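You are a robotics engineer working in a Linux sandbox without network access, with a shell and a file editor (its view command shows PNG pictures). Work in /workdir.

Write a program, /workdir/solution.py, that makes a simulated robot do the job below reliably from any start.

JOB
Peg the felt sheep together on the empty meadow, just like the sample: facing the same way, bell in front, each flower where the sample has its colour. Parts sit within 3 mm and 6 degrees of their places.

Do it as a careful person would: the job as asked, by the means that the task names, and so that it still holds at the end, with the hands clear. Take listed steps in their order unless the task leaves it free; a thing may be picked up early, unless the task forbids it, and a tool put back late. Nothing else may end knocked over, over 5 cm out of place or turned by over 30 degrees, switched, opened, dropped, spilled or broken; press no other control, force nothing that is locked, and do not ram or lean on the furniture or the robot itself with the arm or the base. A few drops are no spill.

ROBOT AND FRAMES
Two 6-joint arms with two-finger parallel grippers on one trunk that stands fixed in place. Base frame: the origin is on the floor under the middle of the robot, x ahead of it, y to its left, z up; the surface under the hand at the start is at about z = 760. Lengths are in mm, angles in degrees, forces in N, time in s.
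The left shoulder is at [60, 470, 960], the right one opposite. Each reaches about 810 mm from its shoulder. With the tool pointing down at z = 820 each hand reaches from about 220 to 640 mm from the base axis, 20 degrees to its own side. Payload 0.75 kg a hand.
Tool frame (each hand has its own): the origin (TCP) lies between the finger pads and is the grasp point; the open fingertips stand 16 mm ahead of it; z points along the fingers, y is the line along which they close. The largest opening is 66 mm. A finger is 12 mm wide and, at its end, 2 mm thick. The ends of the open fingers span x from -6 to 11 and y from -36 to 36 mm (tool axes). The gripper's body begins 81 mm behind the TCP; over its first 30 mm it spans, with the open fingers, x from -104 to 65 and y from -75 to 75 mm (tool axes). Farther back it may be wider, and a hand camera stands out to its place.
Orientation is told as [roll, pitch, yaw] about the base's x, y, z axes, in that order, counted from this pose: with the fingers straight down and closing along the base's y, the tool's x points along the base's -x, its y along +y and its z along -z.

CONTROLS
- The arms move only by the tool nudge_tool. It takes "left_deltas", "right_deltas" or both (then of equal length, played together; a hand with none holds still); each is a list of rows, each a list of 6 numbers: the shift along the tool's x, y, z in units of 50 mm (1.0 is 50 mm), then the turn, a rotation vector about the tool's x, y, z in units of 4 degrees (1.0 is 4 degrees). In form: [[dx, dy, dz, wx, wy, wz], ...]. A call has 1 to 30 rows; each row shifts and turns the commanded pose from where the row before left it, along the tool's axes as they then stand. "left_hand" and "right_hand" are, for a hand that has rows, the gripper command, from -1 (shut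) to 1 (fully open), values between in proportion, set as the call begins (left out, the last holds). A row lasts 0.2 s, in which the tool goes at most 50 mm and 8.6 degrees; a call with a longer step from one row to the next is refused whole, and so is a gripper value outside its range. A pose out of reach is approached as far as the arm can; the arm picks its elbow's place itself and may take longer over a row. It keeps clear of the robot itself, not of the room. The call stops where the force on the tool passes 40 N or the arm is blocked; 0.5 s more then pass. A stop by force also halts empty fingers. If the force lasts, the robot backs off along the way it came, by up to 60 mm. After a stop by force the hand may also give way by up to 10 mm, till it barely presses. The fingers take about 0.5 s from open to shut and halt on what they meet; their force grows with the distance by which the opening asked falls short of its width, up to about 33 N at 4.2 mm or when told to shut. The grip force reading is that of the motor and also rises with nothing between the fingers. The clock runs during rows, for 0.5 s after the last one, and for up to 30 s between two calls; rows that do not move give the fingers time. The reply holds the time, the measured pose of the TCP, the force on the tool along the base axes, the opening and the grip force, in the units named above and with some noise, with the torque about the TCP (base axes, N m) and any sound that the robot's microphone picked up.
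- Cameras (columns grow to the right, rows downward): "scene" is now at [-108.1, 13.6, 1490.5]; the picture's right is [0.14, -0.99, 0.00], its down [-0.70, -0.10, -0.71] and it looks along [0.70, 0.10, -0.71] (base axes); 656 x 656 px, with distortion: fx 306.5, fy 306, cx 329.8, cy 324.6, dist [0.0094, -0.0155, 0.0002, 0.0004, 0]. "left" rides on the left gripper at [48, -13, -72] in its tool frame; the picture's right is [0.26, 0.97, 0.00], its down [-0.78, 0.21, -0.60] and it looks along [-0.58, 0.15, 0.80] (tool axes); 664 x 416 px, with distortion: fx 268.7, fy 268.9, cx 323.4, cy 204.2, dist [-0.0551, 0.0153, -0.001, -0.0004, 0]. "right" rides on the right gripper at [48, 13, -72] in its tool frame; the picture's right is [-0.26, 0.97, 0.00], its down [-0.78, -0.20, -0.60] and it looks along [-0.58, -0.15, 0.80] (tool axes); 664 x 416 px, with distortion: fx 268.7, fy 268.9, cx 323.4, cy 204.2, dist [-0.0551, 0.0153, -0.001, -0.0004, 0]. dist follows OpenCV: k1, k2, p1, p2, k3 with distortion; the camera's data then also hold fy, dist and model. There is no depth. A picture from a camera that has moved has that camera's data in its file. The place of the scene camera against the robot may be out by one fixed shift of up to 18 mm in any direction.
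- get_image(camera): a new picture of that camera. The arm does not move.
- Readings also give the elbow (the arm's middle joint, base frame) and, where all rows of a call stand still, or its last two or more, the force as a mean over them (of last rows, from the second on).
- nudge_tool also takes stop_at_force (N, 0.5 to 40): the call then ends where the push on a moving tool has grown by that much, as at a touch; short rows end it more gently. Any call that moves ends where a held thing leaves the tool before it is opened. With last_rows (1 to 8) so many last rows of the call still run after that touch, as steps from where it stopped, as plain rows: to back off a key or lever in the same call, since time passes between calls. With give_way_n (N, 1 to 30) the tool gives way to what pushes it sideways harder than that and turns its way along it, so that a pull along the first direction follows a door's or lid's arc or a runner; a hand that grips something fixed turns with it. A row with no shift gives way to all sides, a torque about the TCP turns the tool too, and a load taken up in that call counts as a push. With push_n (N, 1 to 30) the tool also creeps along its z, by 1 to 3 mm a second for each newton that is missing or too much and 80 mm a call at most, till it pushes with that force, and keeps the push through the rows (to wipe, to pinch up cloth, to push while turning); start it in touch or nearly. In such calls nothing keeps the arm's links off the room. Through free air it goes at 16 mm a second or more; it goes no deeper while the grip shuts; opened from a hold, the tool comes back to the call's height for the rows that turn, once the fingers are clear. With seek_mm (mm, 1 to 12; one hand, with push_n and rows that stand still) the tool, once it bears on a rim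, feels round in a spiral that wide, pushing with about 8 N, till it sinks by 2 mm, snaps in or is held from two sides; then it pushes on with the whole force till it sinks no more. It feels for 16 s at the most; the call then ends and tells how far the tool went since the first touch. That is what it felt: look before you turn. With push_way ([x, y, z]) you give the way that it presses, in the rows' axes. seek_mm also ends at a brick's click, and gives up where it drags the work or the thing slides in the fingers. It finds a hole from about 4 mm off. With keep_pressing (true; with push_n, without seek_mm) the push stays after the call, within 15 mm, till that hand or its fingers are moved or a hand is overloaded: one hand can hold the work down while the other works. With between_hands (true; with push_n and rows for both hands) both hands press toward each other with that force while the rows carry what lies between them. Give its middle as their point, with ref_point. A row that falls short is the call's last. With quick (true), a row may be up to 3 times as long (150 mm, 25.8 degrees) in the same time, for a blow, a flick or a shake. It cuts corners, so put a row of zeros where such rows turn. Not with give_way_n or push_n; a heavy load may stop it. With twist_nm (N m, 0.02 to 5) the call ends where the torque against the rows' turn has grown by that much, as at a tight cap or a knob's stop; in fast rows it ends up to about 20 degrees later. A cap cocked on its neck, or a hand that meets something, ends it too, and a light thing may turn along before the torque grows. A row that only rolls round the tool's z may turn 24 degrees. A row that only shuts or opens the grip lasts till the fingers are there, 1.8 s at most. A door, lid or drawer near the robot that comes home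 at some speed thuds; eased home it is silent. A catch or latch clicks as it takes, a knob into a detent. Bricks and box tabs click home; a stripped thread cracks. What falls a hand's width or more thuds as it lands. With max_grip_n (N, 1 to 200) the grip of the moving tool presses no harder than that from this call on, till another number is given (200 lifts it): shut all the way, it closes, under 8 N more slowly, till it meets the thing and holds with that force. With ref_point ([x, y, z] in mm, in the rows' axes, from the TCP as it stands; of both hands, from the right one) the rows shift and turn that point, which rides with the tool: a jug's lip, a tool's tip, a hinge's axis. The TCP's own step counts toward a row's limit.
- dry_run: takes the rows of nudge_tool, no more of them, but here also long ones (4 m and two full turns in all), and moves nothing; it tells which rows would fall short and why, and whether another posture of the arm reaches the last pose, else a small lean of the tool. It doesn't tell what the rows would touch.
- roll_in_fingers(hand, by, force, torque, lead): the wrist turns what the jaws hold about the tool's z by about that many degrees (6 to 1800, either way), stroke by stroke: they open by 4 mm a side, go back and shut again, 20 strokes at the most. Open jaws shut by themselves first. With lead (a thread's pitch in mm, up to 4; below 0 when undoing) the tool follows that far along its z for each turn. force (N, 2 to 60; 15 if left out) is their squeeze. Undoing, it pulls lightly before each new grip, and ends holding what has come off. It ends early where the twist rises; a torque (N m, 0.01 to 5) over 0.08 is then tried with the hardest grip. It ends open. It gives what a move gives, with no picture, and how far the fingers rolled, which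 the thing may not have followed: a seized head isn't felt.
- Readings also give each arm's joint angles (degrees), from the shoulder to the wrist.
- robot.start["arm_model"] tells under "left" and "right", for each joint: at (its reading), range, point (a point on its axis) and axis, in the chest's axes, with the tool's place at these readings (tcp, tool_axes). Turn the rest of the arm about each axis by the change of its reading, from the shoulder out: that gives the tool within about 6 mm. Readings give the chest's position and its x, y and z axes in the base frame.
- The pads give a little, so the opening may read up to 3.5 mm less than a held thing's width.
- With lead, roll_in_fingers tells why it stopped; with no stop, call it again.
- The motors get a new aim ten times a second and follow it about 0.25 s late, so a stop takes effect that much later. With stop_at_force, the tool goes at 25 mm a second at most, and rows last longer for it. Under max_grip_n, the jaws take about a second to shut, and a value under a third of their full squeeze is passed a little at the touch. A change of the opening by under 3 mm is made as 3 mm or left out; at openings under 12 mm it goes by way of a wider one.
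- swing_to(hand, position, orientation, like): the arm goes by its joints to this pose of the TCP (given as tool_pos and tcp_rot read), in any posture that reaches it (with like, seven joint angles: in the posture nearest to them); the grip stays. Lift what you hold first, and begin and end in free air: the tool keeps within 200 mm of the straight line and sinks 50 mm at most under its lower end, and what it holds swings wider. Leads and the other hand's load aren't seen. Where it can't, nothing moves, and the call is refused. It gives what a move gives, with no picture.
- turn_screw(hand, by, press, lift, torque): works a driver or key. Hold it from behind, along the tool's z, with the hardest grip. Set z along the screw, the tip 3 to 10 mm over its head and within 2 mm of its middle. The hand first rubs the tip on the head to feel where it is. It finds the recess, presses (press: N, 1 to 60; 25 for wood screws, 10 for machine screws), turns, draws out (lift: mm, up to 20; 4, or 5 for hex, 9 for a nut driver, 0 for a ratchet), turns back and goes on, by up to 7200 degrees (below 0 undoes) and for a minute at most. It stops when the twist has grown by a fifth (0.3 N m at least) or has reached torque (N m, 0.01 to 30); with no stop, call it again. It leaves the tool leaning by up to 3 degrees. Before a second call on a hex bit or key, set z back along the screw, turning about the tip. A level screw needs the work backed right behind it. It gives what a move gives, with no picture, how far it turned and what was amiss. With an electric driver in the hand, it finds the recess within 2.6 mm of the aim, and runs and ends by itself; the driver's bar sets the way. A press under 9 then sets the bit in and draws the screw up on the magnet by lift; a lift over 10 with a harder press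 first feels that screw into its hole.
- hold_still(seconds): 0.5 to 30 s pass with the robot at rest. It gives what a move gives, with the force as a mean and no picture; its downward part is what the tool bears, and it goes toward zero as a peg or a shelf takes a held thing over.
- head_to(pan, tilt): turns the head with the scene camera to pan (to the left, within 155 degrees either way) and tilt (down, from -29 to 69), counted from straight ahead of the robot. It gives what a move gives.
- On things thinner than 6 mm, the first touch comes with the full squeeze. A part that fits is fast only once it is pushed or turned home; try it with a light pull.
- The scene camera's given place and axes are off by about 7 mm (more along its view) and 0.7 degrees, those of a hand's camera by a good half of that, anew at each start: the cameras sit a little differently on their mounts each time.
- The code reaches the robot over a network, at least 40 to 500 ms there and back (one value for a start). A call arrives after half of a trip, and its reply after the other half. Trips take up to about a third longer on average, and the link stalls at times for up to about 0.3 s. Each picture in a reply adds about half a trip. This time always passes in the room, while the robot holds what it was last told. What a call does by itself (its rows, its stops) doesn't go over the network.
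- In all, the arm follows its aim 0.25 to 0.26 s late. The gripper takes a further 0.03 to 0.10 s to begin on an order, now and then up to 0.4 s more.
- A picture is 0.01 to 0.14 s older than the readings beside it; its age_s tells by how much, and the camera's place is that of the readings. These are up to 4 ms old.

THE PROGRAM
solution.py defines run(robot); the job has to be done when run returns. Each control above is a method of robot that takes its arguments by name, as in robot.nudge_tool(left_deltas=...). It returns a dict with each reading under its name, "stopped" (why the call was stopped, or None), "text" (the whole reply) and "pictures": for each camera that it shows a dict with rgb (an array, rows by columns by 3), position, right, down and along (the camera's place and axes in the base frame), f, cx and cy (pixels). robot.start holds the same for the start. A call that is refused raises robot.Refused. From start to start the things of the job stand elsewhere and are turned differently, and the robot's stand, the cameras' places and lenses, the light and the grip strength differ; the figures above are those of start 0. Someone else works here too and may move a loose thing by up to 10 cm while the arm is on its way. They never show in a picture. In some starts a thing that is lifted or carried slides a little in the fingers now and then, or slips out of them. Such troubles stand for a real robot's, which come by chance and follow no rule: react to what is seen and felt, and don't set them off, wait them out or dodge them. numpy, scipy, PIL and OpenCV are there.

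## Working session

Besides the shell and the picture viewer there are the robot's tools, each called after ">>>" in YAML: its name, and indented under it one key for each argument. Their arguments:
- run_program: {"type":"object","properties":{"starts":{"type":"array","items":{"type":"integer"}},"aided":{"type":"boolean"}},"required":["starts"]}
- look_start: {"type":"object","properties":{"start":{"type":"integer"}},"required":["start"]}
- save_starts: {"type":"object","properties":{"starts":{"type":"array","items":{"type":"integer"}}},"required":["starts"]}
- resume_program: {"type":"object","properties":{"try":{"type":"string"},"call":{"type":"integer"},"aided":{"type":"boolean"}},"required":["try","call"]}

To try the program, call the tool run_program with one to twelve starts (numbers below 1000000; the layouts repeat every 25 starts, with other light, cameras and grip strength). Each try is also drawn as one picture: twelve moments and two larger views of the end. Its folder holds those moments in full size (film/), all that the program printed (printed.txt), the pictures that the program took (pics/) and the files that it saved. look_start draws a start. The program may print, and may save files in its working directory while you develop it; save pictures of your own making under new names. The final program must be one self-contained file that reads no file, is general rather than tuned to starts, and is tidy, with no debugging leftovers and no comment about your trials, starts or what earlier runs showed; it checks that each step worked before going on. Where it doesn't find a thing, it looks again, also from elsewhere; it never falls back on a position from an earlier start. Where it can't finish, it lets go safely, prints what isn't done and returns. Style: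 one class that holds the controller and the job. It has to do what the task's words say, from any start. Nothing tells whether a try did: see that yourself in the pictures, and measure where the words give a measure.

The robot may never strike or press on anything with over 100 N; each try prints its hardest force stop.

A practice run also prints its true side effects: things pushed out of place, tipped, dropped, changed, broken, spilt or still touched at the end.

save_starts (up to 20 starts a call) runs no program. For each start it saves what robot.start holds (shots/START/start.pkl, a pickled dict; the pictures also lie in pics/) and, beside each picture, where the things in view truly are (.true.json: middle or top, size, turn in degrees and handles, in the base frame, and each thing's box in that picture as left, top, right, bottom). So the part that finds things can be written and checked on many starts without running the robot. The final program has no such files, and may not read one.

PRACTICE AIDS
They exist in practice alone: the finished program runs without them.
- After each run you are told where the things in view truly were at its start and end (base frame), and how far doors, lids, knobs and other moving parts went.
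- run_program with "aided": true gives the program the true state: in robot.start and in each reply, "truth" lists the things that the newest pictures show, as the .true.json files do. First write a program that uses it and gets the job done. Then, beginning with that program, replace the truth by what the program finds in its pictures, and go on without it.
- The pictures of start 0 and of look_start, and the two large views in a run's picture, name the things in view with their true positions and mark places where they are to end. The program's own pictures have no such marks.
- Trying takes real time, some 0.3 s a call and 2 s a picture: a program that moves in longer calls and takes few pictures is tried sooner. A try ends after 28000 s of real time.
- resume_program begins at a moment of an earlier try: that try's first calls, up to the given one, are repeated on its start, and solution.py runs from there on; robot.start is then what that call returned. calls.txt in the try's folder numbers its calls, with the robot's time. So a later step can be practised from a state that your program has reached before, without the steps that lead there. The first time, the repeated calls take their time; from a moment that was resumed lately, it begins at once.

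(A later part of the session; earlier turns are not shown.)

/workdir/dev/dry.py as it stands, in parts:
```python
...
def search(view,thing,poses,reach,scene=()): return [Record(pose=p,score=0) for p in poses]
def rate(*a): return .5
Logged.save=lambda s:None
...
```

```bash
cd /workdir; grep -v "^   edge" runs/032_start34/notes.txt | cut -c1-200 | head -120; sed -i 's/^def rate(\*a): return .5/def rate(*a): return .5\ndef peg_shown(*a): return 0/' dev/dry.py
```

```text
[t1600 c1] LETGO {'left': (65.5, False), 'right': (66.0, False)}
[t1667 c23]  INSPECT ear 0.5 False [737. 177. 763.]
  again ear r 0.53 upset False tilt 30 [ 4.2 -0.8 -0.5  1.1  0.3  1.8] true [([621.0, -20.0, 895.0], -125.0, 8), ([743.0, 193.0, 764.0], -12.0, 31)]
[t1698 c28] STOCK #############.. [('tuft', np.float64(0.49))] missing []
  sway 8.6 [-0.5 -2.   0.9 -0.6  0.3 10.2] true [([587.0, -27.0, 846.0], -127.0, 0)] [([585.0, -13.0, 770.0], -137.0, 0)]
[t1698 c28]  STRAIGHTEN
[t1723 c40]   grip 54.7 19.7 F [3.5, 2.4, -0.1] q [ 36.  53.  55.  22.  35. -32.]
[t1735 c45]  STRAIGHTENED
[t1735 c45] LETGO {'left': (65.5, False), 'right': (65.8, False)}
[t1802 c67] STOCK #############.. [] missing []
  sway 1.2 [ 0.1 -0.9  0.6 -0.8 -0.  -0.7] true [([588.0, -29.0, 846.0], -138.0, 0)] [([585.0, -13.0, 770.0], -137.0, 0)]
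[t1802 c67] SEAT ear 13 try 1
  detours 480 best 7.3 in 21s
[t1802 c67]  pick ear left lean 47/50 w 31.3 cost 17.3 rest [738. 177. 763.]
  spot r 0.58 m 0.74 n 123 [ 1.7 -0.2  0.5  1.1  0.2  0.8]
  spot r 0.51 m 0.77 n 102 [ 0.7 -0.6 -0.5 -0.2  0.5  0.8]
[t1859 c79]   grip 30.0 7.1 F [-1.9, 1.3, 0.5] q [ 25.  70.  38. -21.  25.  20.]
  hold [-3.2 -1.3 -1.9  6.5  5.9 -7.5] 30.0
[t1866 c83]   grip 29.8 7.0 F [0.9, 0.5, -0.4] q [ 25.  68.  41. -20.  27.  20.]
[t1867 c84]   grip 29.8 7.0 F [2.8, -1.8, -0.3] q [ 25.  68.  41. -21.  26.  20.]
[t1868 c85]   grip 29.8 7.4 F [3.4, -1.0, -0.5] q [ 25.  68.  41. -21.  26.  20.]
[t1869 c86]   grip 29.8 7.2 F [2.1, -0.7, -1.1] q [ 25.  68.  41. -21.  26.  20.]
  onward 14.2 (array([357., -45., 763., -28.,  12.,  -3.]), False)
  again ear r 0.48 upset False tilt 30 [  6.9  -0.4   0.1  -0.7 -17.4  10.7] true [([623.0, -28.0, 895.0], -136.0, 8), ([364.0, -28.0, 764.0], 5.0, 31)]
[t1902 c97] SEAT ear 13 try 2
  detours 480 best 7.3 in 22s
[t1902 c97]  pick ear left lean 10/20 w 15.6 cost 8.9 rest [364. -45. 763.]
  spot r 0.64 m 0.89 n 96 [ 1.3 -0.2  3.  -0.2 -2.9 -0.1]
  spot r 0.64 m 0.85 n 119 [-0.   0.4  1.  -0.  -0.6  0. ]
[t1946 c105]   grip 14.9 7.1 F [0.3, 0.0, 0.2] q [ 59.  44.  80.  -3.  34. 151.]
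  hold [-0.6 -0.2  0.9  0.7  1.  -0.3] 14.9
[t1952 c109]   grip 14.4 21.4 F [-0.8, 0.5, -0.6] q [ 59.  41.  80.  -3.  37. 151.]
[t1953 c110]   grip 14.4 20.8 F [0.2, 0.3, -0.1] q [ 59.  41.  80.  -3.  37. 151.]
[t1954 c111]   grip 14.6 10.6 F [-0.4, 0.5, 0.3] q [ 59.  41.  80.  -3.  37. 151.]
[t1956 c112]   grip 14.6 10.4 F [-0.6, 0.5, 0.5] q [ 59.  41.  80.  -3.  37. 151.]
[t1957 c113]   grip 14.2 25.7 F [0.2, 0.4, -0.7] q [ 59.  41.  80.  -2.  37. 151.]
[t1958 c114]   grip 14.2 25.2 F [0.3, -0.2, -0.2] q [ 59.  41.  80.  -2.  37. 151.]
[t1959 c115]   grip 14.4 10.9 F [0.4, -0.2, -0.1] q [ 59.  41.  80.  -3.  37. 151.]
[t1961 c116]   grip 14.4 11.1 F [0.1, 0.1, 0.1] q [ 59.  41.  80.  -3.  37. 151.]
  onward 8.6 (array([468., 112., 765.,   0.,   0., -30.]), True)
   STOPPED 117 stopped in row 11 (left hand): the held thing left the tool; the commanded pose is now the measured one
TROUBLE the ear part slipped out of the fingers @ <module> _run advance put_down insert travel follow drive
the ear part slipped out of the fingers; looking again
[t1965 c117] LETGO {'left': (0.0, False), 'right': (65.8, False)}
[t2031 c141]  INSPECT ear 0.44 True [452.  52. 793.]
  again ear r 0.50 upset True tilt 179 [ 2.4 -2.5  0.1 -0.9  0.6  2.7] true [([623.0, -28.0, 895.0], -136.0, 8), ([458.0, 63.0, 784.0], 154.0, 180)]
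[t2080 c146] STOCK #############.. [] missing []
  sway 1.1 [-0.  -0.7  0.6 -0.6  0.  -0.7] true [([588.0, -29.0, 846.0], -138.0, 0)] [([585.0, -13.0, 770.0], -137.0, 0)]
[t2080 c146] SEAT ear 13 try 3
  detours 1056 best 8.3 in 36s
[t2080 c146]  pick ear right lean 130/50 w 15.6 cost 21.0 rest [455.  49. 793.]
  spot r 0.37 m 0.75 n 65 [-3.3  3.3  0.4 -0.2 -0.4 -3.2]
  spot r 0.38 m 0.76 n 81 [-0.2 -0.8  1.  -0.2  0.1 -1. ]
[t2146 c161]   grip 14.9 7.0 F [0.0, -0.3, 1.0] q [50. 51. 77. 70. 10. 99.]
  hold [-0.8 -0.1  0.  -1.9 -0.6 -0.7] 14.9
[t2154 c165]   grip 14.4 21.3 F [0.8, 0.3, -0.5] q [50. 49. 78. 73.  9. 96.]
[t2155 c166]   grip 14.4 21.1 F [-0.4, 0.5, 0.0] q [50. 49. 78. 73.  9. 96.]
[t2156 c167]   grip 14.4 10.7 F [0.2, 0.4, -1.1] q [50. 49. 78. 74.  9. 95.]
[t2157 c168]   grip 14.4 11.1 F [0.5, 1.2, -1.3] q [50. 49. 78. 74.  9. 95.]
[t2159 c169]   grip 14.2 25.2 F [1.2, 0.1, -0.4] q [50. 49. 78. 70.  9. 98.]
[t2160 c170]   grip 14.2 25.3 F [0.6, 0.8, -0.3] q [50. 49. 78. 70.  9. 98.]
[t2161 c171]   grip 14.4 10.5 F [-0.2, -0.4, -0.3] q [50. 49. 78. 70.  9. 99.]
[t2162 c172]   grip 14.4 11.0 F [-0.2, 0.7, -0.6] q [50. 49. 78. 70.  9. 99.]
  onward 17.0 (array([ 405., -105.,  784.,  -80.,    0.,    0.]), False)
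  again ear r 0.50 upset True tilt 167 [   3.4   -2.7   -2.    12.8 -123.9  125.4] true [([623.0, -28.0, 895.0], -136.0, 8), ([407.0, -102.0, 764.0], 3.0, 28)]
[t2186 c181]  INSPECT ear 0.5 True [ 408. -107.  782.]
  again ear r 0.54 upset False tilt 28 [ -1.5 -11.1 -20.  -13.5 162.7 -56.8] true [([407.0, -102.0, 764.0], 3.0, 28)]
[t2191 c183] SEAT ear 13 try 4
  detours 480 best 9.3 in 21s
[t2191 c183]  pick ear left lean 10/38 w 15.6 cost 11.4 rest [ 407. -118.  762.]
  spot r 0.71 m 0.96 n 114 [-0.1 -1.6  3.3 -1.7 -1.8 -0.5]
  spot r 0.74 m 0.97 n 128 [-0.2  0.7  0.9  0.1 -0.   0.1]
[t2245 c194]   grip 15.1 7.8 F [0.6, -1.0, 0.9] q [ 53.  59.  56.  33.  38. -57.]
  hold [-0.8 -0.3  0.6 -2.1  1.7  7.4] 15.1
[t2251 c198]   grip 14.6 20.4 F [-0.4, 0.2, -0.5] q [ 53.  56.  57.  30.  40. -54.]
[t2253 c199]   grip 14.6 20.3 F [-0.1, 0.8, -0.6] q [ 53.  56.  57.  30.  40. -54.]
[t2254 c200]   grip 14.9 10.7 F [-0.3, -0.3, -0.5] q [ 53.  56.  57.  30.  40. -54.]
[t2255 c201]   grip 14.9 11.3 F [0.3, 0.0, 0.5] q [ 53.  56.  57.  30.  40. -54.]
[t2256 c202]   grip 14.4 25.4 F [2.1, -1.2, -0.8] q [ 53.  56.  57.  30.  40. -54.]
[t2258 c203]   grip 14.4 25.1 F [2.2, -0.8, -1.3] q [ 53.  56.  57.  30.  40. -54.]
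[t2259 c204]   grip 14.9 11.0 F [-0.3, -0.5, 1.0] q [ 53.  56.  57.  30.  40. -54.]
[t2260 c205]   grip 14.9 10.3 F [0.1, -0.3, -0.6] q [ 53.  56.  57.  30.  40. -54.]
  onward 11.7 (array([495., 139., 765.,   0.,   0.,  90.]), True)
[t2278 c211]   meas w 0.87 m 0.49 n 137 seat [-0.4 -1.1  1.7  0.  -0.6  0.2] hand [-0.4 -0.2  1.  -2.  -0.5 -5.3] rel [ 1.7 -1.3 10.   0.1 -1.1  5.5]
[t2293 c217]   meas w 0.85 m 0.52 n 157 seat [-0.3 -0.6 -0.1 -0.3  0.5 -0.3] hand [-0.1  0.3  0.6 -3.2  2.1  0.6] rel [-0.2 -0.9  7.8  1.2 -3.3  0.3] apart 65
[t2297 c219]   grip 13.2 25.2 F [-0.9, -0.1, -0.6] q [40. 40. 80. -7. 48. 45.]
   PRESS ear [1. 5.] [ 0.4 -1.8 -2.6] F [-0.6, -0.6, 0.4] sag [ 0.  -0.7 -0.8  0.1  0.   0. ]
[t2300 c222]   meas w 0.85 m 0.31 n 115 seat [ 0.5  0.7 -0.  -0.3  0.9 -0.4] hand [-0.1  0.2  0.3 -0.5 -1.1 -1. ] rel [-2.  -0.2 -2.7 -0.4 -3.8  1.8]
   PRESS ear [1.2 9. ] [ 1.1 -1.1 -8.1] F [1.4, -0.3, 0.3] sag [ 0.  -0.7 -0.8  0.1  0.   0. ]
TROUBLE the ear part is not seen where it should be @ _run advance put_down insert sink measure
the ear part is not seen where it should be; looking again
[t2304 c225] LETGO {'left': (13.0, True), 'right': (66.0, False)}
  hold [-1.  -0.1 -0.2 -0.6  9.3 -2.3] 13.0
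  detours 480 best 7.2 in 22s
[t2346 c233]   meas w 0.93 m 0.50 n 127 seat [-0.   1.3 -1.  -0.3 -1.4  0.6] hand [-0.7  0.2  1.2 -2.7 -1.  -2.1] rel [-0.3 -0.2 10.   0.1 -3.3  1.8]
[t2359 c239]   meas w 0.95 m 0.56 n 154 seat [-0.  -0.2 -0.1  0.2  0.1  0. ] hand [-0.2 -0.   0.4 -9.5 -0.7  1.4] rel [ 1.3  0.4  6.1 -0.6 -9.2  0.1] apart 68
[t2367 c242]   grip 13.0 25.2 F [-0.9, 0.4, -1.1] q [40. 36. 92. -7. 29. 73.]
   PRESS ear [1. 5.] [-0.2  0.  -5.8] F [0.4, -1.0, -0.1] sag [-0.1 -0.7 -0.8  0.2  0.2 -0.3]
[t2370 c245]   meas w 0.88 m 0.54 n 115 seat [-1.2  0.7  0.3  0.2  0.2  0.5] hand [ 0.  -0.4  0.  -4.5 -5.9  2.9] rel [-0.6 -1.8 -4.9 -5.9 -4.9 -2.7]
   PRESS ear [1.2 9. ] [ 1.6 -0.7 -5.7] F [0.0, 1.6, 2.6] sag [-0.1 -0.7 -0.8  0.2  0.2 -0.3]
[t2373 c248]   meas w 0.86 m 0.53 n 111 seat [-0.2 -0.1  0.1  0.   0.1  0.1] hand [ 0.  -0.1  0.8 -4.8 -4.1  1. ] rel [-0.7 -0.9 -6.9 -3.5 -4.7 -0.5]
   SINK [1.  5.  6.5] [ 1.1 -0.1 -6.9] True
[t2382 c254]   meas w 0.97 m 0.70 n 130 seat [-1.3  1.7  0.1  0.4  0.3  0.1] rel [-0.6  0.9  0.6 -5.   0.9  1.5]
  DONE ear [1.2 5.3] m 0.70
[t2528 c292]  INSPECT ear 0.46 False [491. 142. 764.]
  again ear r 0.43 upset False tilt 4 [ 1.9 -2.3  1.3 -1.1 -0.5  0.1] true [([623.0, -28.0, 895.0], -136.0, 8), ([481.0, 137.0, 773.0], 122.0, 2)]
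[t2573 c297] STOCK #############.. [('ear', np.float64(0.43))] missing []
  sway 1.1 [-0.3 -0.6  0.6 -0.5  0.2 -0.8] true [([588.0, -29.0, 846.0], -138.0, 0)] [([585.0, -13.0, 770.0], -137.0, 0)]
[t2573 c297] SEAT ear 13 try 5
[t2573 c297]  pick ear left lean 45/48 w 15.6 cost 4.9  [493. 139. 765.]
  spot r 0.59 m 0.86 n 95 [ 0.8  2.5  2.3  1.4 -1.   2.3]
  spot r 0.56 m 0.77 n 94 [ 0.9  0.4  0.3 -0.   0.2  0.1]
[t2594 c306]   grip 14.9 7.3 F [-0.8, 0.6, -0.4] q [ 56.  51.  76. -58.  66. 118.]
  hold [-0.4  0.2 -0.3 -0.7  4.5  0.2] 14.9
[t2600 c310]   grip 14.4 20.8 F [-0.4, 0.2, 0.8] q [ 56.  48.  76. -57.  67. 115.]
[t2602 c311]   grip 14.4 21.8 F [-1.1, 0.5, 0.6] q [ 56.  48.  76. -57.  67. 115.]
[t2603 c312]   grip 14.6 10.7 F [0.5, -0.2, -0.2] q [ 56.  47.  76. -57.  67. 115.]
[t2604 c313]   grip 14.6 11.1 F [-0.6, -1.3, -0.3] q [ 56.  48.  76. -57.  67. 115.]
[t2605 c314]   grip 14.2 25.5 F [0.6, 0.5, -1.0] q [ 56.  48.  76. -57.  67. 115.]
[t2607 c315]   grip 14.2 25.2 F [0.3, 0.9, -0.9] q [ 56.  48.  76. -57.  67. 115.]
```

```bash
cd /workdir; ls; wc -l src/*.py; tail -n +120 runs/032_start34/notes.txt | head -120
```

```text
dev
m1.py
m2.py
pics
runs
shots
solution.py
src
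start0
tl.py
v_a.png
v_b.png
v_c.png
v_layouts.png
v_scenes.png
   165 src/a_geom.py
   463 src/b_shapes.py
   441 src/c_vision.py
   290 src/e_motion.py
   300 src/f_survey.py
   153 src/g_plan.py
   439 src/h_job.py
  2251 total
[t2382 c254]   meas w 0.97 m 0.70 n 130 seat [-1.3  1.7  0.1  0.4  0.3  0.1] rel [-0.6  0.9  0.6 -5.   0.9  1.5]
  DONE ear [1.2 5.3] m 0.70
[t2528 c292]  INSPECT ear 0.46 False [491. 142. 764.]
  again ear r 0.43 upset False tilt 4 [ 1.9 -2.3  1.3 -1.1 -0.5  0.1] true [([623.0, -28.0, 895.0], -136.0, 8), ([481.0, 137.0, 773.0], 122.0, 2)]
[t2573 c297] STOCK #############.. [('ear', np.float64(0.43))] missing []
  sway 1.1 [-0.3 -0.6  0.6 -0.5  0.2 -0.8] true [([588.0, -29.0, 846.0], -138.0, 0)] [([585.0, -13.0, 770.0], -137.0, 0)]
[t2573 c297] SEAT ear 13 try 5
[t2573 c297]  pick ear left lean 45/48 w 15.6 cost 4.9  [493. 139. 765.]
  spot r 0.59 m 0.86 n 95 [ 0.8  2.5  2.3  1.4 -1.   2.3]
  spot r 0.56 m 0.77 n 94 [ 0.9  0.4  0.3 -0.   0.2  0.1]
   edge [ 0.6 -1.4  2.6] dz -5.0 F [-0.5, 1.2, 0.5]
   edge [0.4 0.1 2.5] dz 0.0 F [-1.4, 2.1, 0.2]
[t2594 c306]   grip 14.9 7.3 F [-0.8, 0.6, -0.4] q [ 56.  51.  76. -58.  66. 118.]
  hold [-0.4  0.2 -0.3 -0.7  4.5  0.2] 14.9
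[t2600 c310]   grip 14.4 20.8 F [-0.4, 0.2, 0.8] q [ 56.  48.  76. -57.  67. 115.]
[t2602 c311]   grip 14.4 21.8 F [-1.1, 0.5, 0.6] q [ 56.  48.  76. -57.  67. 115.]
[t2603 c312]   grip 14.6 10.7 F [0.5, -0.2, -0.2] q [ 56.  47.  76. -57.  67. 115.]
[t2604 c313]   grip 14.6 11.1 F [-0.6, -1.3, -0.3] q [ 56.  48.  76. -57.  67. 115.]
[t2605 c314]   grip 14.2 25.5 F [0.6, 0.5, -1.0] q [ 56.  48.  76. -57.  67. 115.]
[t2607 c315]   grip 14.2 25.2 F [0.3, 0.9, -0.9] q [ 56.  48.  76. -57.  67. 115.]
[t2608 c316]   grip 14.6 11.1 F [-0.5, 0.2, 0.1] q [ 56.  48.  76. -57.  67. 115.]
[t2609 c317]   grip 14.6 11.4 F [0.1, 0.7, -0.2] q [ 56.  47.  76. -57.  67. 115.]
  onward 1.3 False
[t2629 c324]   meas w 0.76 m 0.79 n 110 seat [ 1.2 -0.3  0.9 -0.2 -0.2  2. ] hand [ 0.3 -0.5  0.4  2.3 -5.8  0. ] rel [-1.1  0.8  7.6 -5.1  1.7 -3.7]
[t2642 c329]   meas w 0.81 m 0.77 n 127 seat [-0.2  0.5  0.2 -0.2 -0.  -0.3] hand [ 0.6  0.3 -0.5 -2.3  1.7  0. ] rel [ 0.9  1.1  6.4  1.6 -1.9  1.6] apart 53
   edge [ 0.6 -0.4 -0.3] dz 0.0 F [1.4, -0.2, 1.1]
[t2646 c331]   grip 14.2 25.3 F [-0.5, 0.4, -1.9] q [ 41.  52.  44.   3.  41. -10.]
   PRESS ear [1. 5.] [ 1.2 -1.4  0.2] F [0.4, 0.2, 0.3] sag [ 0.1 -0.7 -1.1  0.2 -0.   0.2]
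[t2649 c334]   meas w 0.84 m 0.66 n 75 seat [ 1.2 -1.1  0.6  0.4  0.4 -1.4] hand [-1.3 -0.2  0.3  1.8 -4.6  0.1] rel [-1.  -2.4  1.2 -3.7 -0.2  1.6]
   SINK [1. 5. 9.] [ 0.9 -2.5  1.2] False
[t2654 c336]   grip 14.6 11.1 F [-2.5, 2.7, -0.3] q [ 41.  52.  43.   3.  42. -10.]
[t2665 c342]   meas w 0.82 m 0.81 n 141 seat [-0.7  1.2 -0.3 -0.4 -0.3  0.5] hand [ 1.   0.4 -0.2 -2.2  3.6  2.3] rel [-0.9 -0.5  4.5  3.9 -3.2 -0.4] apart 67
   edge [-0.3  0.1 -0.7] dz 0.0 F [3.3, -2.8, 0.5]
[t2673 c345]   grip 14.2 25.0 F [3.8, -3.5, -0.5] q [ 40.  52.  44.  10.  41. -14.]
   PRESS ear [2.2 5. ] [-0.1 -0.3 -4.9] F [2.3, -2.0, 0.5] sag [-0.  -1.  -0.7  0.2 -0.2 -0.1]
[t2676 c348]   meas w 0.77 m 0.74 n 88 seat [-0.4 -0.2 -0.8  0.1 -0.3  0.9] hand [-0.6 -0.   0.9  0.5 -0.4  1.4] rel [-0.  -1.5 -4.2  0.2 -0.4 -2.3]
   PRESS ear [1.2 9. ] [ 1.4  0.1 -7.4] F [2.4, -1.4, 1.8] sag [-0.  -1.  -0.7  0.2 -0.2 -0.1]
[t2679 c351]   meas w 0.76 m 0.75 n 84 seat [ 1.1  0.6  0.  -0.3 -0.1 -0.5] hand [-0.8  0.1  1.1  0.2 -0.6  0.7] rel [-0.  -0.9 -7.4  0.6 -0.5 -1.2]
   SINK [2.2 5.  9. ] [ 0.6 -0.7 -7.4] True
[t2688 c357]   meas w 0.80 m 0.89 n 67 seat [-1.8 -0.   0.5  0.5 -0.4  0.1] rel [ 0.3 -0.8  0.3 -9.1 -0.8 -3.6]
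  DONE ear [1.6 9.8] m 0.89
[t2688 c357] SEAT tuft 14 try 1
[t2688 c357]  pick tuft left lean 50/49 w 19.4 cost 5.0  [686. 133. 760.]
  spot r 0.53 m 0.85 n 81 [ 1.6 -4.4  0.4 -0.  -0.2  0.1]
  again tuft r 0.53 upset False tilt 1 [ 0.   0.   0.  -0.4 -1.3  0.9] true [([686.0, 134.0, 774.0], -22.0, 0), ([564.0, -49.0, 856.0], -93.0, 0)]
  spot r 0.44 m 0.79 n 101 [ 0.6 -0.2  0.5  0.1  0.  -0.1]
   edge [-1.   0.1 -2.4] dz -3.0 F [3.1, -0.9, -0.7]
[t2707 c365]   grip 18.7 6.0 F [0.7, -0.2, -0.1] q [ 24.  62.  55.  48.  23. -62.]
  hold [ 0.1  0.1  0.1  0.7 -3.8 -0.4] 18.7
[t2713 c369]   grip 18.2 19.2 F [-2.4, 1.0, 0.1] q [ 24.  59.  55.  43.  25. -57.]
[t2715 c370]   grip 18.2 19.4 F [-2.2, 1.3, 0.2] q [ 24.  59.  55.  43.  25. -57.]
[t2716 c371]   grip 18.7 7.3 F [1.6, -0.6, -0.2] q [ 24.  59.  55.  44.  25. -58.]
[t2717 c372]   grip 18.7 6.6 F [1.5, -0.2, -0.8] q [ 24.  59.  55.  44.  25. -58.]
[t2718 c373]   grip 18.2 18.9 F [1.3, -0.9, -1.0] q [ 24.  59.  55.  44.  25. -58.]
[t2720 c374]   grip 18.2 19.2 F [0.7, -0.6, 0.1] q [ 24.  59.  55.  44.  25. -58.]
[t2721 c375]   grip 18.7 6.8 F [-0.6, 1.0, 0.0] q [ 24.  59.  55.  44.  25. -57.]
[t2722 c376]   grip 18.7 6.4 F [0.7, 0.1, -0.1] q [ 24.  59.  55.  44.  25. -57.]
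  onward 5.1 False
[t2747 c384]   meas w 0.72 m 0.79 n 129 seat [-0.1 -1.5  1.3 -0.8 -1.7 -0.5] hand [-0.2 -0.1 -1.3  1.1  5.8 -0.2] rel [  0.4  -3.   11.4  -5.7   7.7 134.4]
[t2766 c391]   meas w 0.74 m 0.79 n 138 seat [ 0.1 -0.4 -0.2  0.5  0.6 -0.2] hand [-0.3  0.1  0.7  0.3 -0.6  0.8] rel [ -1.5   1.5   6.9   1.6  -1.4 134.6] apart 55
   edge [-0.9 -0.   1.9] dz 0.0 F [-1.1, 1.2, -0.2]
[t2771 c393]   grip 18.0 17.8 F [1.4, -0.8, -0.4] q [ 40.  51.  50.   9.  27. -14.]
   PRESS tuft [1. 5.] [-0.6  0.6 -7.4] F [-1.7, 1.1, -0.9] sag [ 0.2 -1.  -0.8  0.3 -0.2  0.1]
[t2774 c396]   meas w 0.76 m 0.75 n 65 seat [-1.2  0.8  0.4 -0.1 -0.2  0.2] hand [ 1.3  0.2  0.3  0.6 -0.9 -0.7] rel [ -0.    0.1  -9.   -0.7  -1.2 134.5]
   SINK [1.  5.  7.7] [ 0.3 -0.2 -9. ] True
[t2783 c402]   meas w 0.76 m 0.89 n 65 seat [-0.2  0.3 -0.1 -0.4 -0.1  0.6] rel [  0.1   0.1  -0.1   0.1   0.1 134.4]
  DONE tuft [0.1 0.1] m 0.89
[t2783 c402] LETGO {'left': (65.8, False), 'right': (66.0, False)}
[t2848 c424] STOCK ############### [] missing []
  sway 1.1 [-0.9  0.3  0.2  0.7  0.7 -0.6] true [([589.0, -28.0, 846.0], -138.0, 0)] [([585.0, -13.0, 770.0], -137.0, 0)]
[t2848 c424] LETGO {'left': (65.8, False), 'right': (66.0, False)}
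END 2847.7 1231.0809919834137
```

```bash
cd /workdir; cat src/h_job.py
```

```text
    # ------------------------------------------------------------ handling a part

    def above(self, hand, pose, least_lift):
        """The pose, raised till the gripper is clear with its fingers wide open or with what they hold."""
        held = self.arms[hand].holds
        points = np.r_[finger_points(pose, self.arms[hand].opening if held else FULL_OPEN), carry(pose, BODY_POINTS)]
        if held:
            points = np.r_[points, cloud(place(held.shape, pose @ held.in_hand))]
        return shift(z=max(least_lift, -headroom(relief(self.things), points)[MARGINS.index(10 if held else 5.5)])) @ pose

    def spot(self, view, part, doubt, reach):
        """Find a part again near where it was; tells how well it matches."""
        found = recognise([view], part.shape, [part.pose], self.scene_round(part.pose[:3, 3], part), part.floor, doubt, reach)
        if found.rating < FAINT or found.match < 0.4:
            return 0.0
        part.pose = found.pose
        return found.match

    def pick(self, way):
        """Take a part, looking at it from afar and from near, and lift it clear.

        Tells whether it was taken; it is left if it lies otherwise than the way was planned for."""
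        hand, part = way.hand, way.part
        self.last_spot, planned = part.pose[:3, 3], part.pose
        self.travel(hand, self.above(hand, part.pose @ way.pose @ shift(z=-15), HOVER))
        far = self.look(hand)
        match = self.spot(far, part, (5, 5, 1.5, 2, 2, 6), 14)
        if (match < CLEAR_MATCH or part.kind == "tuft") and not np.isfinite(part.floor):
            self.find_again(far, part)
        elif not match:
            raise Trouble(f"the {part.kind} part is not where it should be")
        change = difference(part.pose, planned)
        if norm(change[:3]) > 10 or norm(change[3:]) > 20:
            return False
        self.grip(hand, way.width + OPEN_PLAY)
        self.straight(hand, withdrawn(part.pose @ way.pose, 14), 8)
        views = [self.look(hand), far]
        if not self.spot(views[0], part, (2, 2, 1.5, 1, 1, 3), 4):
            raise Trouble(f"the {part.kind} part is not seen from near by")
        part.doubt = np.array([2, 2, 2.5, 2, 2, 4]) * ([1, 1, 1, 3, 3, 1] if part.kind == "tuft" and part.upset else 1)
        fit(views, [part], self.scene_round(part.pose[:3, 3], part), (4, 2.5, 2),
            loose_rig(views, part.pose[:3, 3], (0.7, 0.7, 0.7, 0.15, 0.15, 0.15)))
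        self.close_in(hand, part.pose @ way.pose, 2.0 if part.kind in FLAT or part.upset else 0.0)
        self.take(way)
        return True

    def close_in(self, hand, tool, sink):
        """Bring the open fingers down round a part; for a flat one they sink so much deeper, or onto what it lies on."""
        self.straight(hand, withdrawn(tool, 6), 5, within=3)
        self.edge(hand, np.zeros(3), [withdrawn(tool, height)[:3, 3] for height in (3, -sink)], free=False)
        for _ in range(3):
            miss = (self.tool_at(hand) - tool)[:3, 3]
            if norm(miss[:2]) < 1.8 and -3 - sink < miss[2] < 1.5 - sink / 2:
                break
            self.edge(hand, np.zeros(3), [withdrawn(tool, -sink)[:3, 3]], free=miss[2] < 4)

    def take(self, way):
        """Shut the fingers on a part, lift it clear and see that it is held well."""
        hand, part, arm = way.hand, way.part, self.arms[way.hand]
        tool, soft = self.tool_at(hand), part.kind in COLOURS
        self.grip(hand, 0, max_grip_n=KINDS[part.kind].squeeze)
        if not (0.3 * way.width if soft else way.width - 3.5) < arm.opening < way.width + 3:
            self.misses += [carry(part.pose, KINDS[part.kind].middle)] * bool(arm.opening < 3)
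            self.release(hand, way.width + OPEN_PLAY)
            raise Trouble(f"the fingers missed the {part.kind} part")
        self.loose.remove(part)
        in_hand = inv(tool) @ part.pose
        part.in_hand = shift(y=-carry(in_hand, way.point)[1]) @ in_hand
        part.pivot = inv(part.in_hand) @ shift(*carry(part.in_hand, way.point))
        part.width, part.floor, arm.holds = way.width, -np.inf, part
        if soft:
            part.shape = squashed(part.shape, way.point, way.pose[:3, 1], arm.opening / way.width)
        self.lift(hand, shift(z=14) @ tool, 4, free=False)
        self.lift(hand, self.above(hand, self.tool_at(hand), 16), 8)
        self.check_hold(hand, [self.look(hand)])

    def check_hold(self, hand, views, carried=False):
        """See how the part sits in the fingers, where it may have turned or, if it was carried, slid."""
        part = self.arms[hand].holds
        scene, ahead, tries = self.scene_round(part.pose[:3, 3]), (part.pose @ part.pivot - views[0].pose)[:3, 3], []
        angles = (0,) if part.kind == "tuft" else (0, -18, 18)
        turned_poses = [part.pose @ part.pivot @ turn("y", angle) @ inv(part.pivot) for angle in angles]
        slid_poses = [shift(*step) @ part.pose for step in (*np.outer((8, -8), ahead / norm(ahead)), (0, 0, -6))]
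        for pose in turned_poses + slid_poses * bool(carried):
            trial = place(part.shape, pose, (1, 0.5, 1, 4, 8, 4))
            trial.pivot = part.pivot
            fit(views, [trial], scene, (8, 5, 3, 2))
            trial.rating = rate(views, trial, scene) * (0.85 * (trial.count > 40 and trial.match > 0.6) if tries else 1)
            tries.append(trial)
            if tries[0].match > 0.85:
                break
        part.pose = max(tries, key=lambda trial: trial.rating).pose
        if part.kind == "tuft" and peg_shown(views, part, scene) < -5:
            part.pose = aim_peg(views, part, part.pose @ BALL_TURNS, scene)
        part.in_hand = inv(self.tool_at(hand)) @ part.pose

    def release(self, hand, opening):
        """Open the fingers, draw them up and away, and open them fully."""
        arm = self.arms[hand]
        part, arm.holds = arm.holds, None
        if part:
            part.shape, part.pivot = SHAPES[part.kind], shift(*SHAPES[part.kind][0].centre)
            self.loose.append(part)
        self.grip(hand, opening)
        self.lift(hand, withdrawn(self.tool_at(hand), 14), 4, free=False)
        self.lift(hand, self.above(hand, self.tool_at(hand) @ shift(z=-15), 15), 8)
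        self.grip(hand, FULL_OPEN)

    def put_down(self, hand, way):
        """Put the held part into the seat or on the place that a way leads to, and see that it stays there."""
        part = self.arms[hand].holds
        if not np.isfinite(way.cost):
            raise Trouble(f"the {part.kind} part has nowhere to go")
        if way.rest.seat:
            return self.insert(hand, way.rest.seat, way.symmetry)
        tool = way.rest.pose @ way.symmetry @ inv(part.in_hand)
        self.lay(hand, shift(z=room_cost(way.land, tool, part.width, RELEASE_PLAY)[1]) @ tool)
        part.pose = way.rest.pose
        self.find_again(self.look(hand), part)
        if part.upset:
            self.inspect(part)

    def lay(self, hand, tool):
        """Bring the tool down to a pose from above and let go."""
        self.last_spot = np.r_[tool[:2, 3], TABLE]
        self.travel(hand, self.above(hand, tool, 25))
        self.straight(hand, shift(z=5) @ tool)
        self.edge(hand, np.zeros(3), [tool[:3, 3] + [0, 0, z] for z in (3, 1, -1)], free=False)
        self.release(hand, self.arms[hand].holds.width + RELEASE_PLAY)

    def group_of(self, seat):
        """The meadow or the rack that a seat belongs to, and all that stands on it."""
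        if seat.base is not self.rack:
            return self.built
        return [self.rack.part] + [part for part in self.loose if self.level_at(part.pose[:3, 3]) == TABLE + RACK_TOP]

    def watch(self, hand, seat, part, earlier=None):
        """Set the other hand's camera where it sees the part meet its seat from the side, across an earlier view."""
        other, side, tip = OTHER[hand], self.tool_at(hand)[:3, 1], carry(part.pose, seat.tip)

        def penalty(back):
            apart = 90 - np.abs(angle_between(back, earlier.pose[:3, 3] - tip) - 90) if earlier else 90
            return 1 - np.abs(back @ side) + 3 * np.abs(back[:, 2] - 0.4) + 5 * ramp(apart, 65, 15)

        sights = np.r_[mouth(seat) + ring(7, z=1, count=6), tip + ring(7, z=4, count=6), [tip + [0, 0, 12]]]
        pose = self.viewpoint(other, sights, 140, penalty, [seat.base.part, part])
        if pose is not None:
            self.travel(other, pose)

    def settle(self):
        """Take all seated parts to be right in their places."""
        for seat in self.seats:
            if seat.part:
                seat.part.pose = settled(seat, seat.part.pose)

    def measure(self, hand, seat, part, earlier=()):
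        """Fit the work, and then a seat's base and the part at it, to new pictures of both hands and to earlier ones."""
        views = [self.look(hand), self.look(OTHER[hand]), *earlier]
        self.settle()
        base, held = seat.base.part, self.arms[hand].holds
        group = [thing for thing in self.group_of(seat) if thing is not part]
        others = self.scene_round(mouth(seat), part, *group)
        base.shape = STANDING_BODY if base.shape is BODY else base.shape
        whole = track(views, merged(group, group[0].pose), group[0].pose, mouth(seat), others + [part])
        views = whole.views
        if whole.match < 0.25:
            raise Trouble(f"the place of the {part.kind} part is not where it should be")
        move_with(group, whole.pose)
        if base is group[0]:
            base, rest = whole, []
            whole.doubt = np.array([1.5, 1.5, 1.5, 0.5, 0.5, 1])
        else:
            rest = [place(merged([thing for thing in group if thing is not base], whole.pose), whole.pose, [1e-3] * 6)]
            base.doubt, base.pivot = np.array([2, 2, 1, 0.5, 0.5, 2.5]), shift(*carry(inv(base.pose), mouth(seat)))
        if held:
            part.pose = self.tool_at(hand) @ part.in_hand
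            self.check_hold(hand, views, self.tip_offset(hand, seat)[2] > 3)
        else:
            part.pose = settled(seat, part.pose)
        part.doubt = np.array([1.5, 0.7, 1.5, 3, 6, 3] if held else [1.5, 1.5, 3, 4, 4, 4])
        fit(views, [base, part] + rest, others, (12,) * (part.kind == "body") + (8, 5, 3, 2),
            loose_rig(views, mouth(seat), (1.5, 1.5, 1.5, 0.3, 0.3, 0.3)), mouth(seat))
        move_with(group, whole.pose)
        if part.match < 0.3:
            raise Trouble(f"the {part.kind} part is not seen where it should be")
        if held:
            part.in_hand = inv(self.tool_at(hand)) @ part.pose

    def tip_offset(self, hand, seat):
        """Where the held part's peg or hole is, from the mouth of its seat."""
        return carry(self.arms[hand].holds.pose, seat.tip) - mouth(seat)

    def press(self, hand, seat, radius, depth):
        """Lower the held part's peg or hole to this depth in its seat, and there lead it once round a small loop."""
        arm = self.arms[hand]
        height = self.tip_offset(hand, seat)[2]
        heights = np.linspace(height, -depth, int(abs(height + depth) / 2.5) + 2)[1:]
        targets = mouth(seat) + np.r_[np.outer(heights, UP), ring(radius, z=-depth, count=5), [[0, 0, -depth]] * 2]
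        path = self.fine_path(hand, carry(arm.holds.in_hand, seat.tip), targets)
        ways = senses(np.vstack([arm.joints, path]))
        ways[:, 1] = 1
        self.drive(hand, np.vstack([path + arm.sag + ways * JOINT_FRICTION, path[-1] + arm.sag]))

    def sink(self, hand, seat, radius, depth, goal):
        """Press the held part lightly on its seat, and on down to the goal as long as it is seen to go in straight.

        Tells whether it is in."""
        part = self.arms[hand].holds
        sighted, ear = part.in_hand, seat.kind == "ear"
        goal = max(goal, seat.depth * ear)
        self.edge(hand, carry(part.in_hand, seat.tip), [mouth(seat, 2)])
        self.tighten(hand, FIRM_GRIP)
        for extra in (0, 2, 4, 6):
            self.press(hand, seat, radius, depth)
            part.in_hand = sighted
            self.measure(hand, seat, part)
            offset = self.tip_offset(hand, seat)
            sunk, aside = -offset[2], norm(offset[:2])
            if (sunk < SUNK or aside > max(3.5, 2 + 0.3 * sunk) or ear and aside > 0.5 + 0.6 * sunk
                    or seat_error(seat, part.pose)[1] > 14):
                return False
            if sunk > max(0.8 * goal - 0.5, 3.5):
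                return True
            radius, depth = 1.2, min(goal + extra, 9) if sunk < 4 else goal + extra
        return sunk > (0.65 if ear else 0.55) * goal

    def tighten(self, hand, force):
        """Set the force on a small round part, which turns in a light grip when pressed and creeps in a firm one."""
        part = self.arms[hand].holds
        if part.kind in ("ear", "tuft") and part.width < 20:
            self.grip(hand, 0, max_grip_n=force)

    def seating(self, hand, seat, symmetry):
        """The tool's pose with the held part in its seat; a little askew if the arm cannot reach it otherwise."""
        part, tip = self.arms[hand].holds, shift(*seat.tip)
        tools = seat_pose(seat) @ tip @ SLANTS @ inv(tip) @ symmetry @ inv(part.in_hand)
        reached = np.isfinite(self.strain(hand, tools, 3) + self.strain(hand, shift(z=seat.depth + 10) @ tools, 3))
        if not reached.any():
            raise Trouble(f"the {part.kind} part sits badly in the fingers")
        return tools[np.argmax(reached)]

    def insert(self, hand, seat, symmetry):
        """Bring the held part over a seat, sight it from two sides, press it in, let go and see where it is."""
        part = self.arms[hand].holds

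        def tool(height):
            return shift(z=height) @ self.seating(hand, seat, symmetry)

        self.last_spot = np.r_[mouth(seat)[:2], TABLE]
        self.travel(hand, self.above(hand, tool(seat.depth), 25))
        self.straight(hand, tool(seat.depth + 10))
        self.watch(hand, seat, part)
        self.measure(hand, seat, part)
        for radius, depth in PECKS:
            if seat_error(seat, part.pose)[1] > MOST_TURN:
                raise Trouble(f"the {part.kind} part has turned in the fingers")
            self.straight(hand, tool(seat.depth + 5.5), 3, within=3)
            earlier = self.look(OTHER[hand])
            self.watch(hand, seat, part, earlier)
            self.measure(hand, seat, part, [earlier])
            cost, short = room_cost(relief(self.things), tool(0), part.width, RELEASE_PLAY, seat.depth - seat.peck + 1)
            if not np.isfinite(cost):
                raise Trouble(f"the {part.kind} part sits badly in the fingers")
            if seat_error(seat, part.pose)[1] > 4 or norm(self.tip_offset(hand, seat)[:2]) > 4:
                self.straight(hand, tool(seat.depth + 5.5), 3, within=3)
            if self.sink(hand, seat, radius, depth, seat.depth - (short or -1)):
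                break
            self.lift(hand, shift(z=6 - min(self.tip_offset(hand, seat)[2], 0)) @ self.tool_at(hand), 3, free=False)
            self.tighten(hand, KINDS[part.kind].squeeze)
        else:
            raise Trouble(f"the {part.kind} part does not go in")
        self.release(hand, part.width + RELEASE_PLAY)
        part.pose, part.floor, part.upset = seat_pose(seat) @ symmetry, seat_floor(seat), False
        self.confirm(hand, seat, part)
        group = self.group_of(seat)
        level = shift(*group[0].pose[:2, 3], TABLE) @ turn("z", heading(group[0].pose[:2, 0]))
        move_with(group + [part] * (part not in group), level)

    def confirm(self, hand, seat, part):
        """See that a part which was let go sits well, if need be from other sides."""
        for look in range(3):
            if look:
                part.pose = settled(seat, part.pose)
                self.watch(hand, seat, part, self.look(OTHER[hand]))
            with contextlib.suppress(Trouble):
                self.measure(hand, seat, part)
                if part.match > 0.55 and sits_well(seat, part.pose):
                    return
        raise Trouble(f"the {part.kind} part does not sit well")

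    def sway(self, views, seat):
        """Fit the body and what it bears apart from the meadow; tells how far its nose or its tail is out of place."""
        self.settle()
        first, middle = self.built.index(seat.part), mouth(seat)
        groups, views = (self.built[:first], self.built[first:]), best_views(views, middle, [], 6)
        things = [place(merged(group, group[0].pose), group[0].pose, doubt) for group, doubt in zip(groups, SWAY_DOUBTS)]
        for searches in ((10, 6, 4), (4, 2.5, 2)):
            fit(views, things, [], searches, loose_rig(views, middle, (1.5, 1.5, 1.5, 0.2, 0.2, 0.2)))
        for group, thing in zip(groups, things):
            move_with(group, thing.pose)
        ends = [(NECK - 10, 0, 0), (TAIL, 0, 0)]
        return norm((carry(seat.part.pose, ends) - carry(seat_pose(seat), ends))[:, :2]).max() * (things[1].match > 0.4)

    def straighten(self, seat):
        """Take hold of the body where it stands, and lead it to its place."""
        part, grasps = seat.part, GRASPS[seat.kind]
        land = relief(self.without(part))
        way = best_way(part, self.hold_costs(land, part.pose @ grasps.pose, grasps.width, spare=6) + grasps.cost)
        if not np.isfinite(way.cost):
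            raise Trouble("the body has swayed and is out of reach")
        hand, meadow = way.hand, self.ground.part
        self.travel(hand, self.above(hand, part.pose @ way.pose @ shift(z=-15), 25))
        far = self.look(hand)
        self.straight(hand, withdrawn(part.pose @ way.pose, 25), 8)
        others = self.scene_round(mouth(seat), *self.built)
        whole = track([self.look(hand), far], merged(self.built, meadow.pose), meadow.pose, mouth(seat), others)
        move_with(self.built, whole.pose)
        self.close_in(hand, part.pose @ way.pose, 0.0)
        self.grip(hand, 0, max_grip_n=KINDS[part.kind].squeeze)
        self.straight(hand, shift(z=1) @ seat_pose(seat) @ way.pose, 3, free=False)
        self.settle()
        self.release(hand, FULL_OPEN)

    # ------------------------------------------------------------ the job

    def advance(self, seat):
        """Take a part, first one that has strayed near the meadow, and seat it or put it where it can be taken better."""
        parts = [part for part in self.loose if part.kind == seat.kind]
        strays = [part for part in parts if norm((part.pose - self.ground.part.pose)[:2, 3]) < (120 if part.upset else 80)]
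        onward = self.onward_costs(seat, [thing for thing in self.things if thing not in strays])
        way = self.choose_way(seat, strays, onward)
        if not np.isfinite(way.cost):
            way = self.choose_way(seat, [part for part in parts if part not in strays], onward)
        if not np.isfinite(way.cost):
            seat.tries += 3
            raise Trouble(f"no {seat.kind} part is in reach")
        self.failures.append((seat.kind, way.pose))
        if self.pick(way):
            part, then = way.part, self.held_way(way.hand, seat, onward, way.detours)
            self.put_down(way.hand, then)
            if then.rest.seat is seat:
                self.loose.remove(part)
                seat.part = part
        self.failures.pop()

    def fetch_early(self, part):
        """Bring a part nearer if the growing sheep would stand in the way to it."""
        seat = [seat for seat in self.seats if seat.kind == part.kind][-1]
        sheep, picks = [stand_in(other) for other in self.seats[:self.seats.index(seat)]], self.pick_costs(part)
        if self.pick_costs(part, sheep).min() > picks.min() + 2:
            detours = self.detours(part, self.onward_costs(seat, self.built + sheep), also=sheep)
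            way = best_way(part, picks + detours.costs)
            if np.isfinite(way.cost) and self.pick(way):
                self.put_down(way.hand, self.best_rest(way.hand, detours))

    def put_away(self, hand):
        """Put down the held part where it can be taken again, or else anyhow on a free place of the table."""
        part = self.arms[hand].holds
        seat = next(seat for seat in self.seats if seat.kind == part.kind and not seat.part)
        with contextlib.suppress(Trouble):
            self.lift(hand, self.above(hand, self.tool_at(hand), 20), free=False)
            self.check_hold(hand, [self.look(hand)])
            self.put_down(hand, self.best_rest(hand, self.detours(part, self.onward_costs(seat, self.things)), 2 * REST_SPARE))
        for spot, lean in itertools.product(self.free_spots(self.things), (10, 35)):
            if self.arms[hand].holds:
                tool = shift(*spot) @ pointing(heading(spot - self.arms[hand].shoulder), lean)
                low = min(lowest(part.shape, tool @ part.in_hand), lowest(gripper(FULL_OPEN), tool))
                with contextlib.suppress(Trouble):
                    self.lay(hand, shift(z=TABLE + 1 - low) @ tool)

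    def let_go(self):
        """Put down what a hand still holds, and leave both hands open and clear."""
        for hand, arm in self.arms.items():
            if arm.holds:
                self.put_away(hand)
            if arm.holds or arm.opening < FULL_OPEN - 3:
                self.release(hand, arm.opening + RELEASE_PLAY)

    def review(self):
        """Let go, look at everything anew, and set the body straight if it has swayed on its legs."""
        self.let_go()
        views = self.overview(self.ground.part.pose[:3, 3], STANCES[:4])
        self.take_stock(views)
        seat = next(seat for seat in self.seats if seat.kind == "body")
        self.swayed = seat.part and self.sway(views, seat) > MOST_SWAY
        if self.swayed and self.straightenings < MOST_STRAIGHTENINGS:
            self.straightenings += 1
            with contextlib.suppress(Trouble):
                self.straighten(seat)
            self.review()

    def attempt(self, step, *arguments):
        """Do a step; if it does not work, let go and take stock again."""
        for step in [functools.partial(step, *arguments)] + [self.review] * 3:
            try:
                return step()
            except Exception as trouble:
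                print(f"{trouble}; looking again")
        raise Trouble("the arms cannot go on")

    def next_seat(self):
        """The first empty seat that has all that it rests on, and has not been given up."""
        for seat in self.seats:
            needs = RESTS_ON.get(seat.kind, ())
            if not seat.part and seat.base.part and seat.tries < MOST_TRIES and all(
                    other.part for other in self.seats if other.kind in needs):
                return seat
        return None

    def build(self):
        """Find everything, fill one seat after another, and look the sheep over."""
        self.take_stock(self.begin())
        self.seats = []
        for stage in self.stages:
            self.seats += self.order_of(stage, self.seats)
        for part in [part for part in self.loose if part.kind not in RACKED]:
            if part in self.loose:
                self.attempt(self.fetch_early, part)
        while seat := self.next_seat():
            seat.tries += 1
            self.attempt(self.advance, seat)
            if not self.next_seat():
                self.attempt(self.review)

    def work(self):
        """Do the job as far as it goes, take the hands away and tell how it went."""
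        for step in (self.build, self.let_go, lambda: self.park("left"), lambda: self.park("right")):
            try:
                step()
            except Exception as trouble:
                print(trouble)
        missing = [seat.kind for seat in self.seats if not seat.part] if self.seats else ["the whole sheep"]
        missing += ["setting the body straight"] * bool(self.swayed)
        print("not done: " + ", ".join(missing) if missing else "the sheep is finished")


def run(robot):
    SheepBuilder(robot).work()
```

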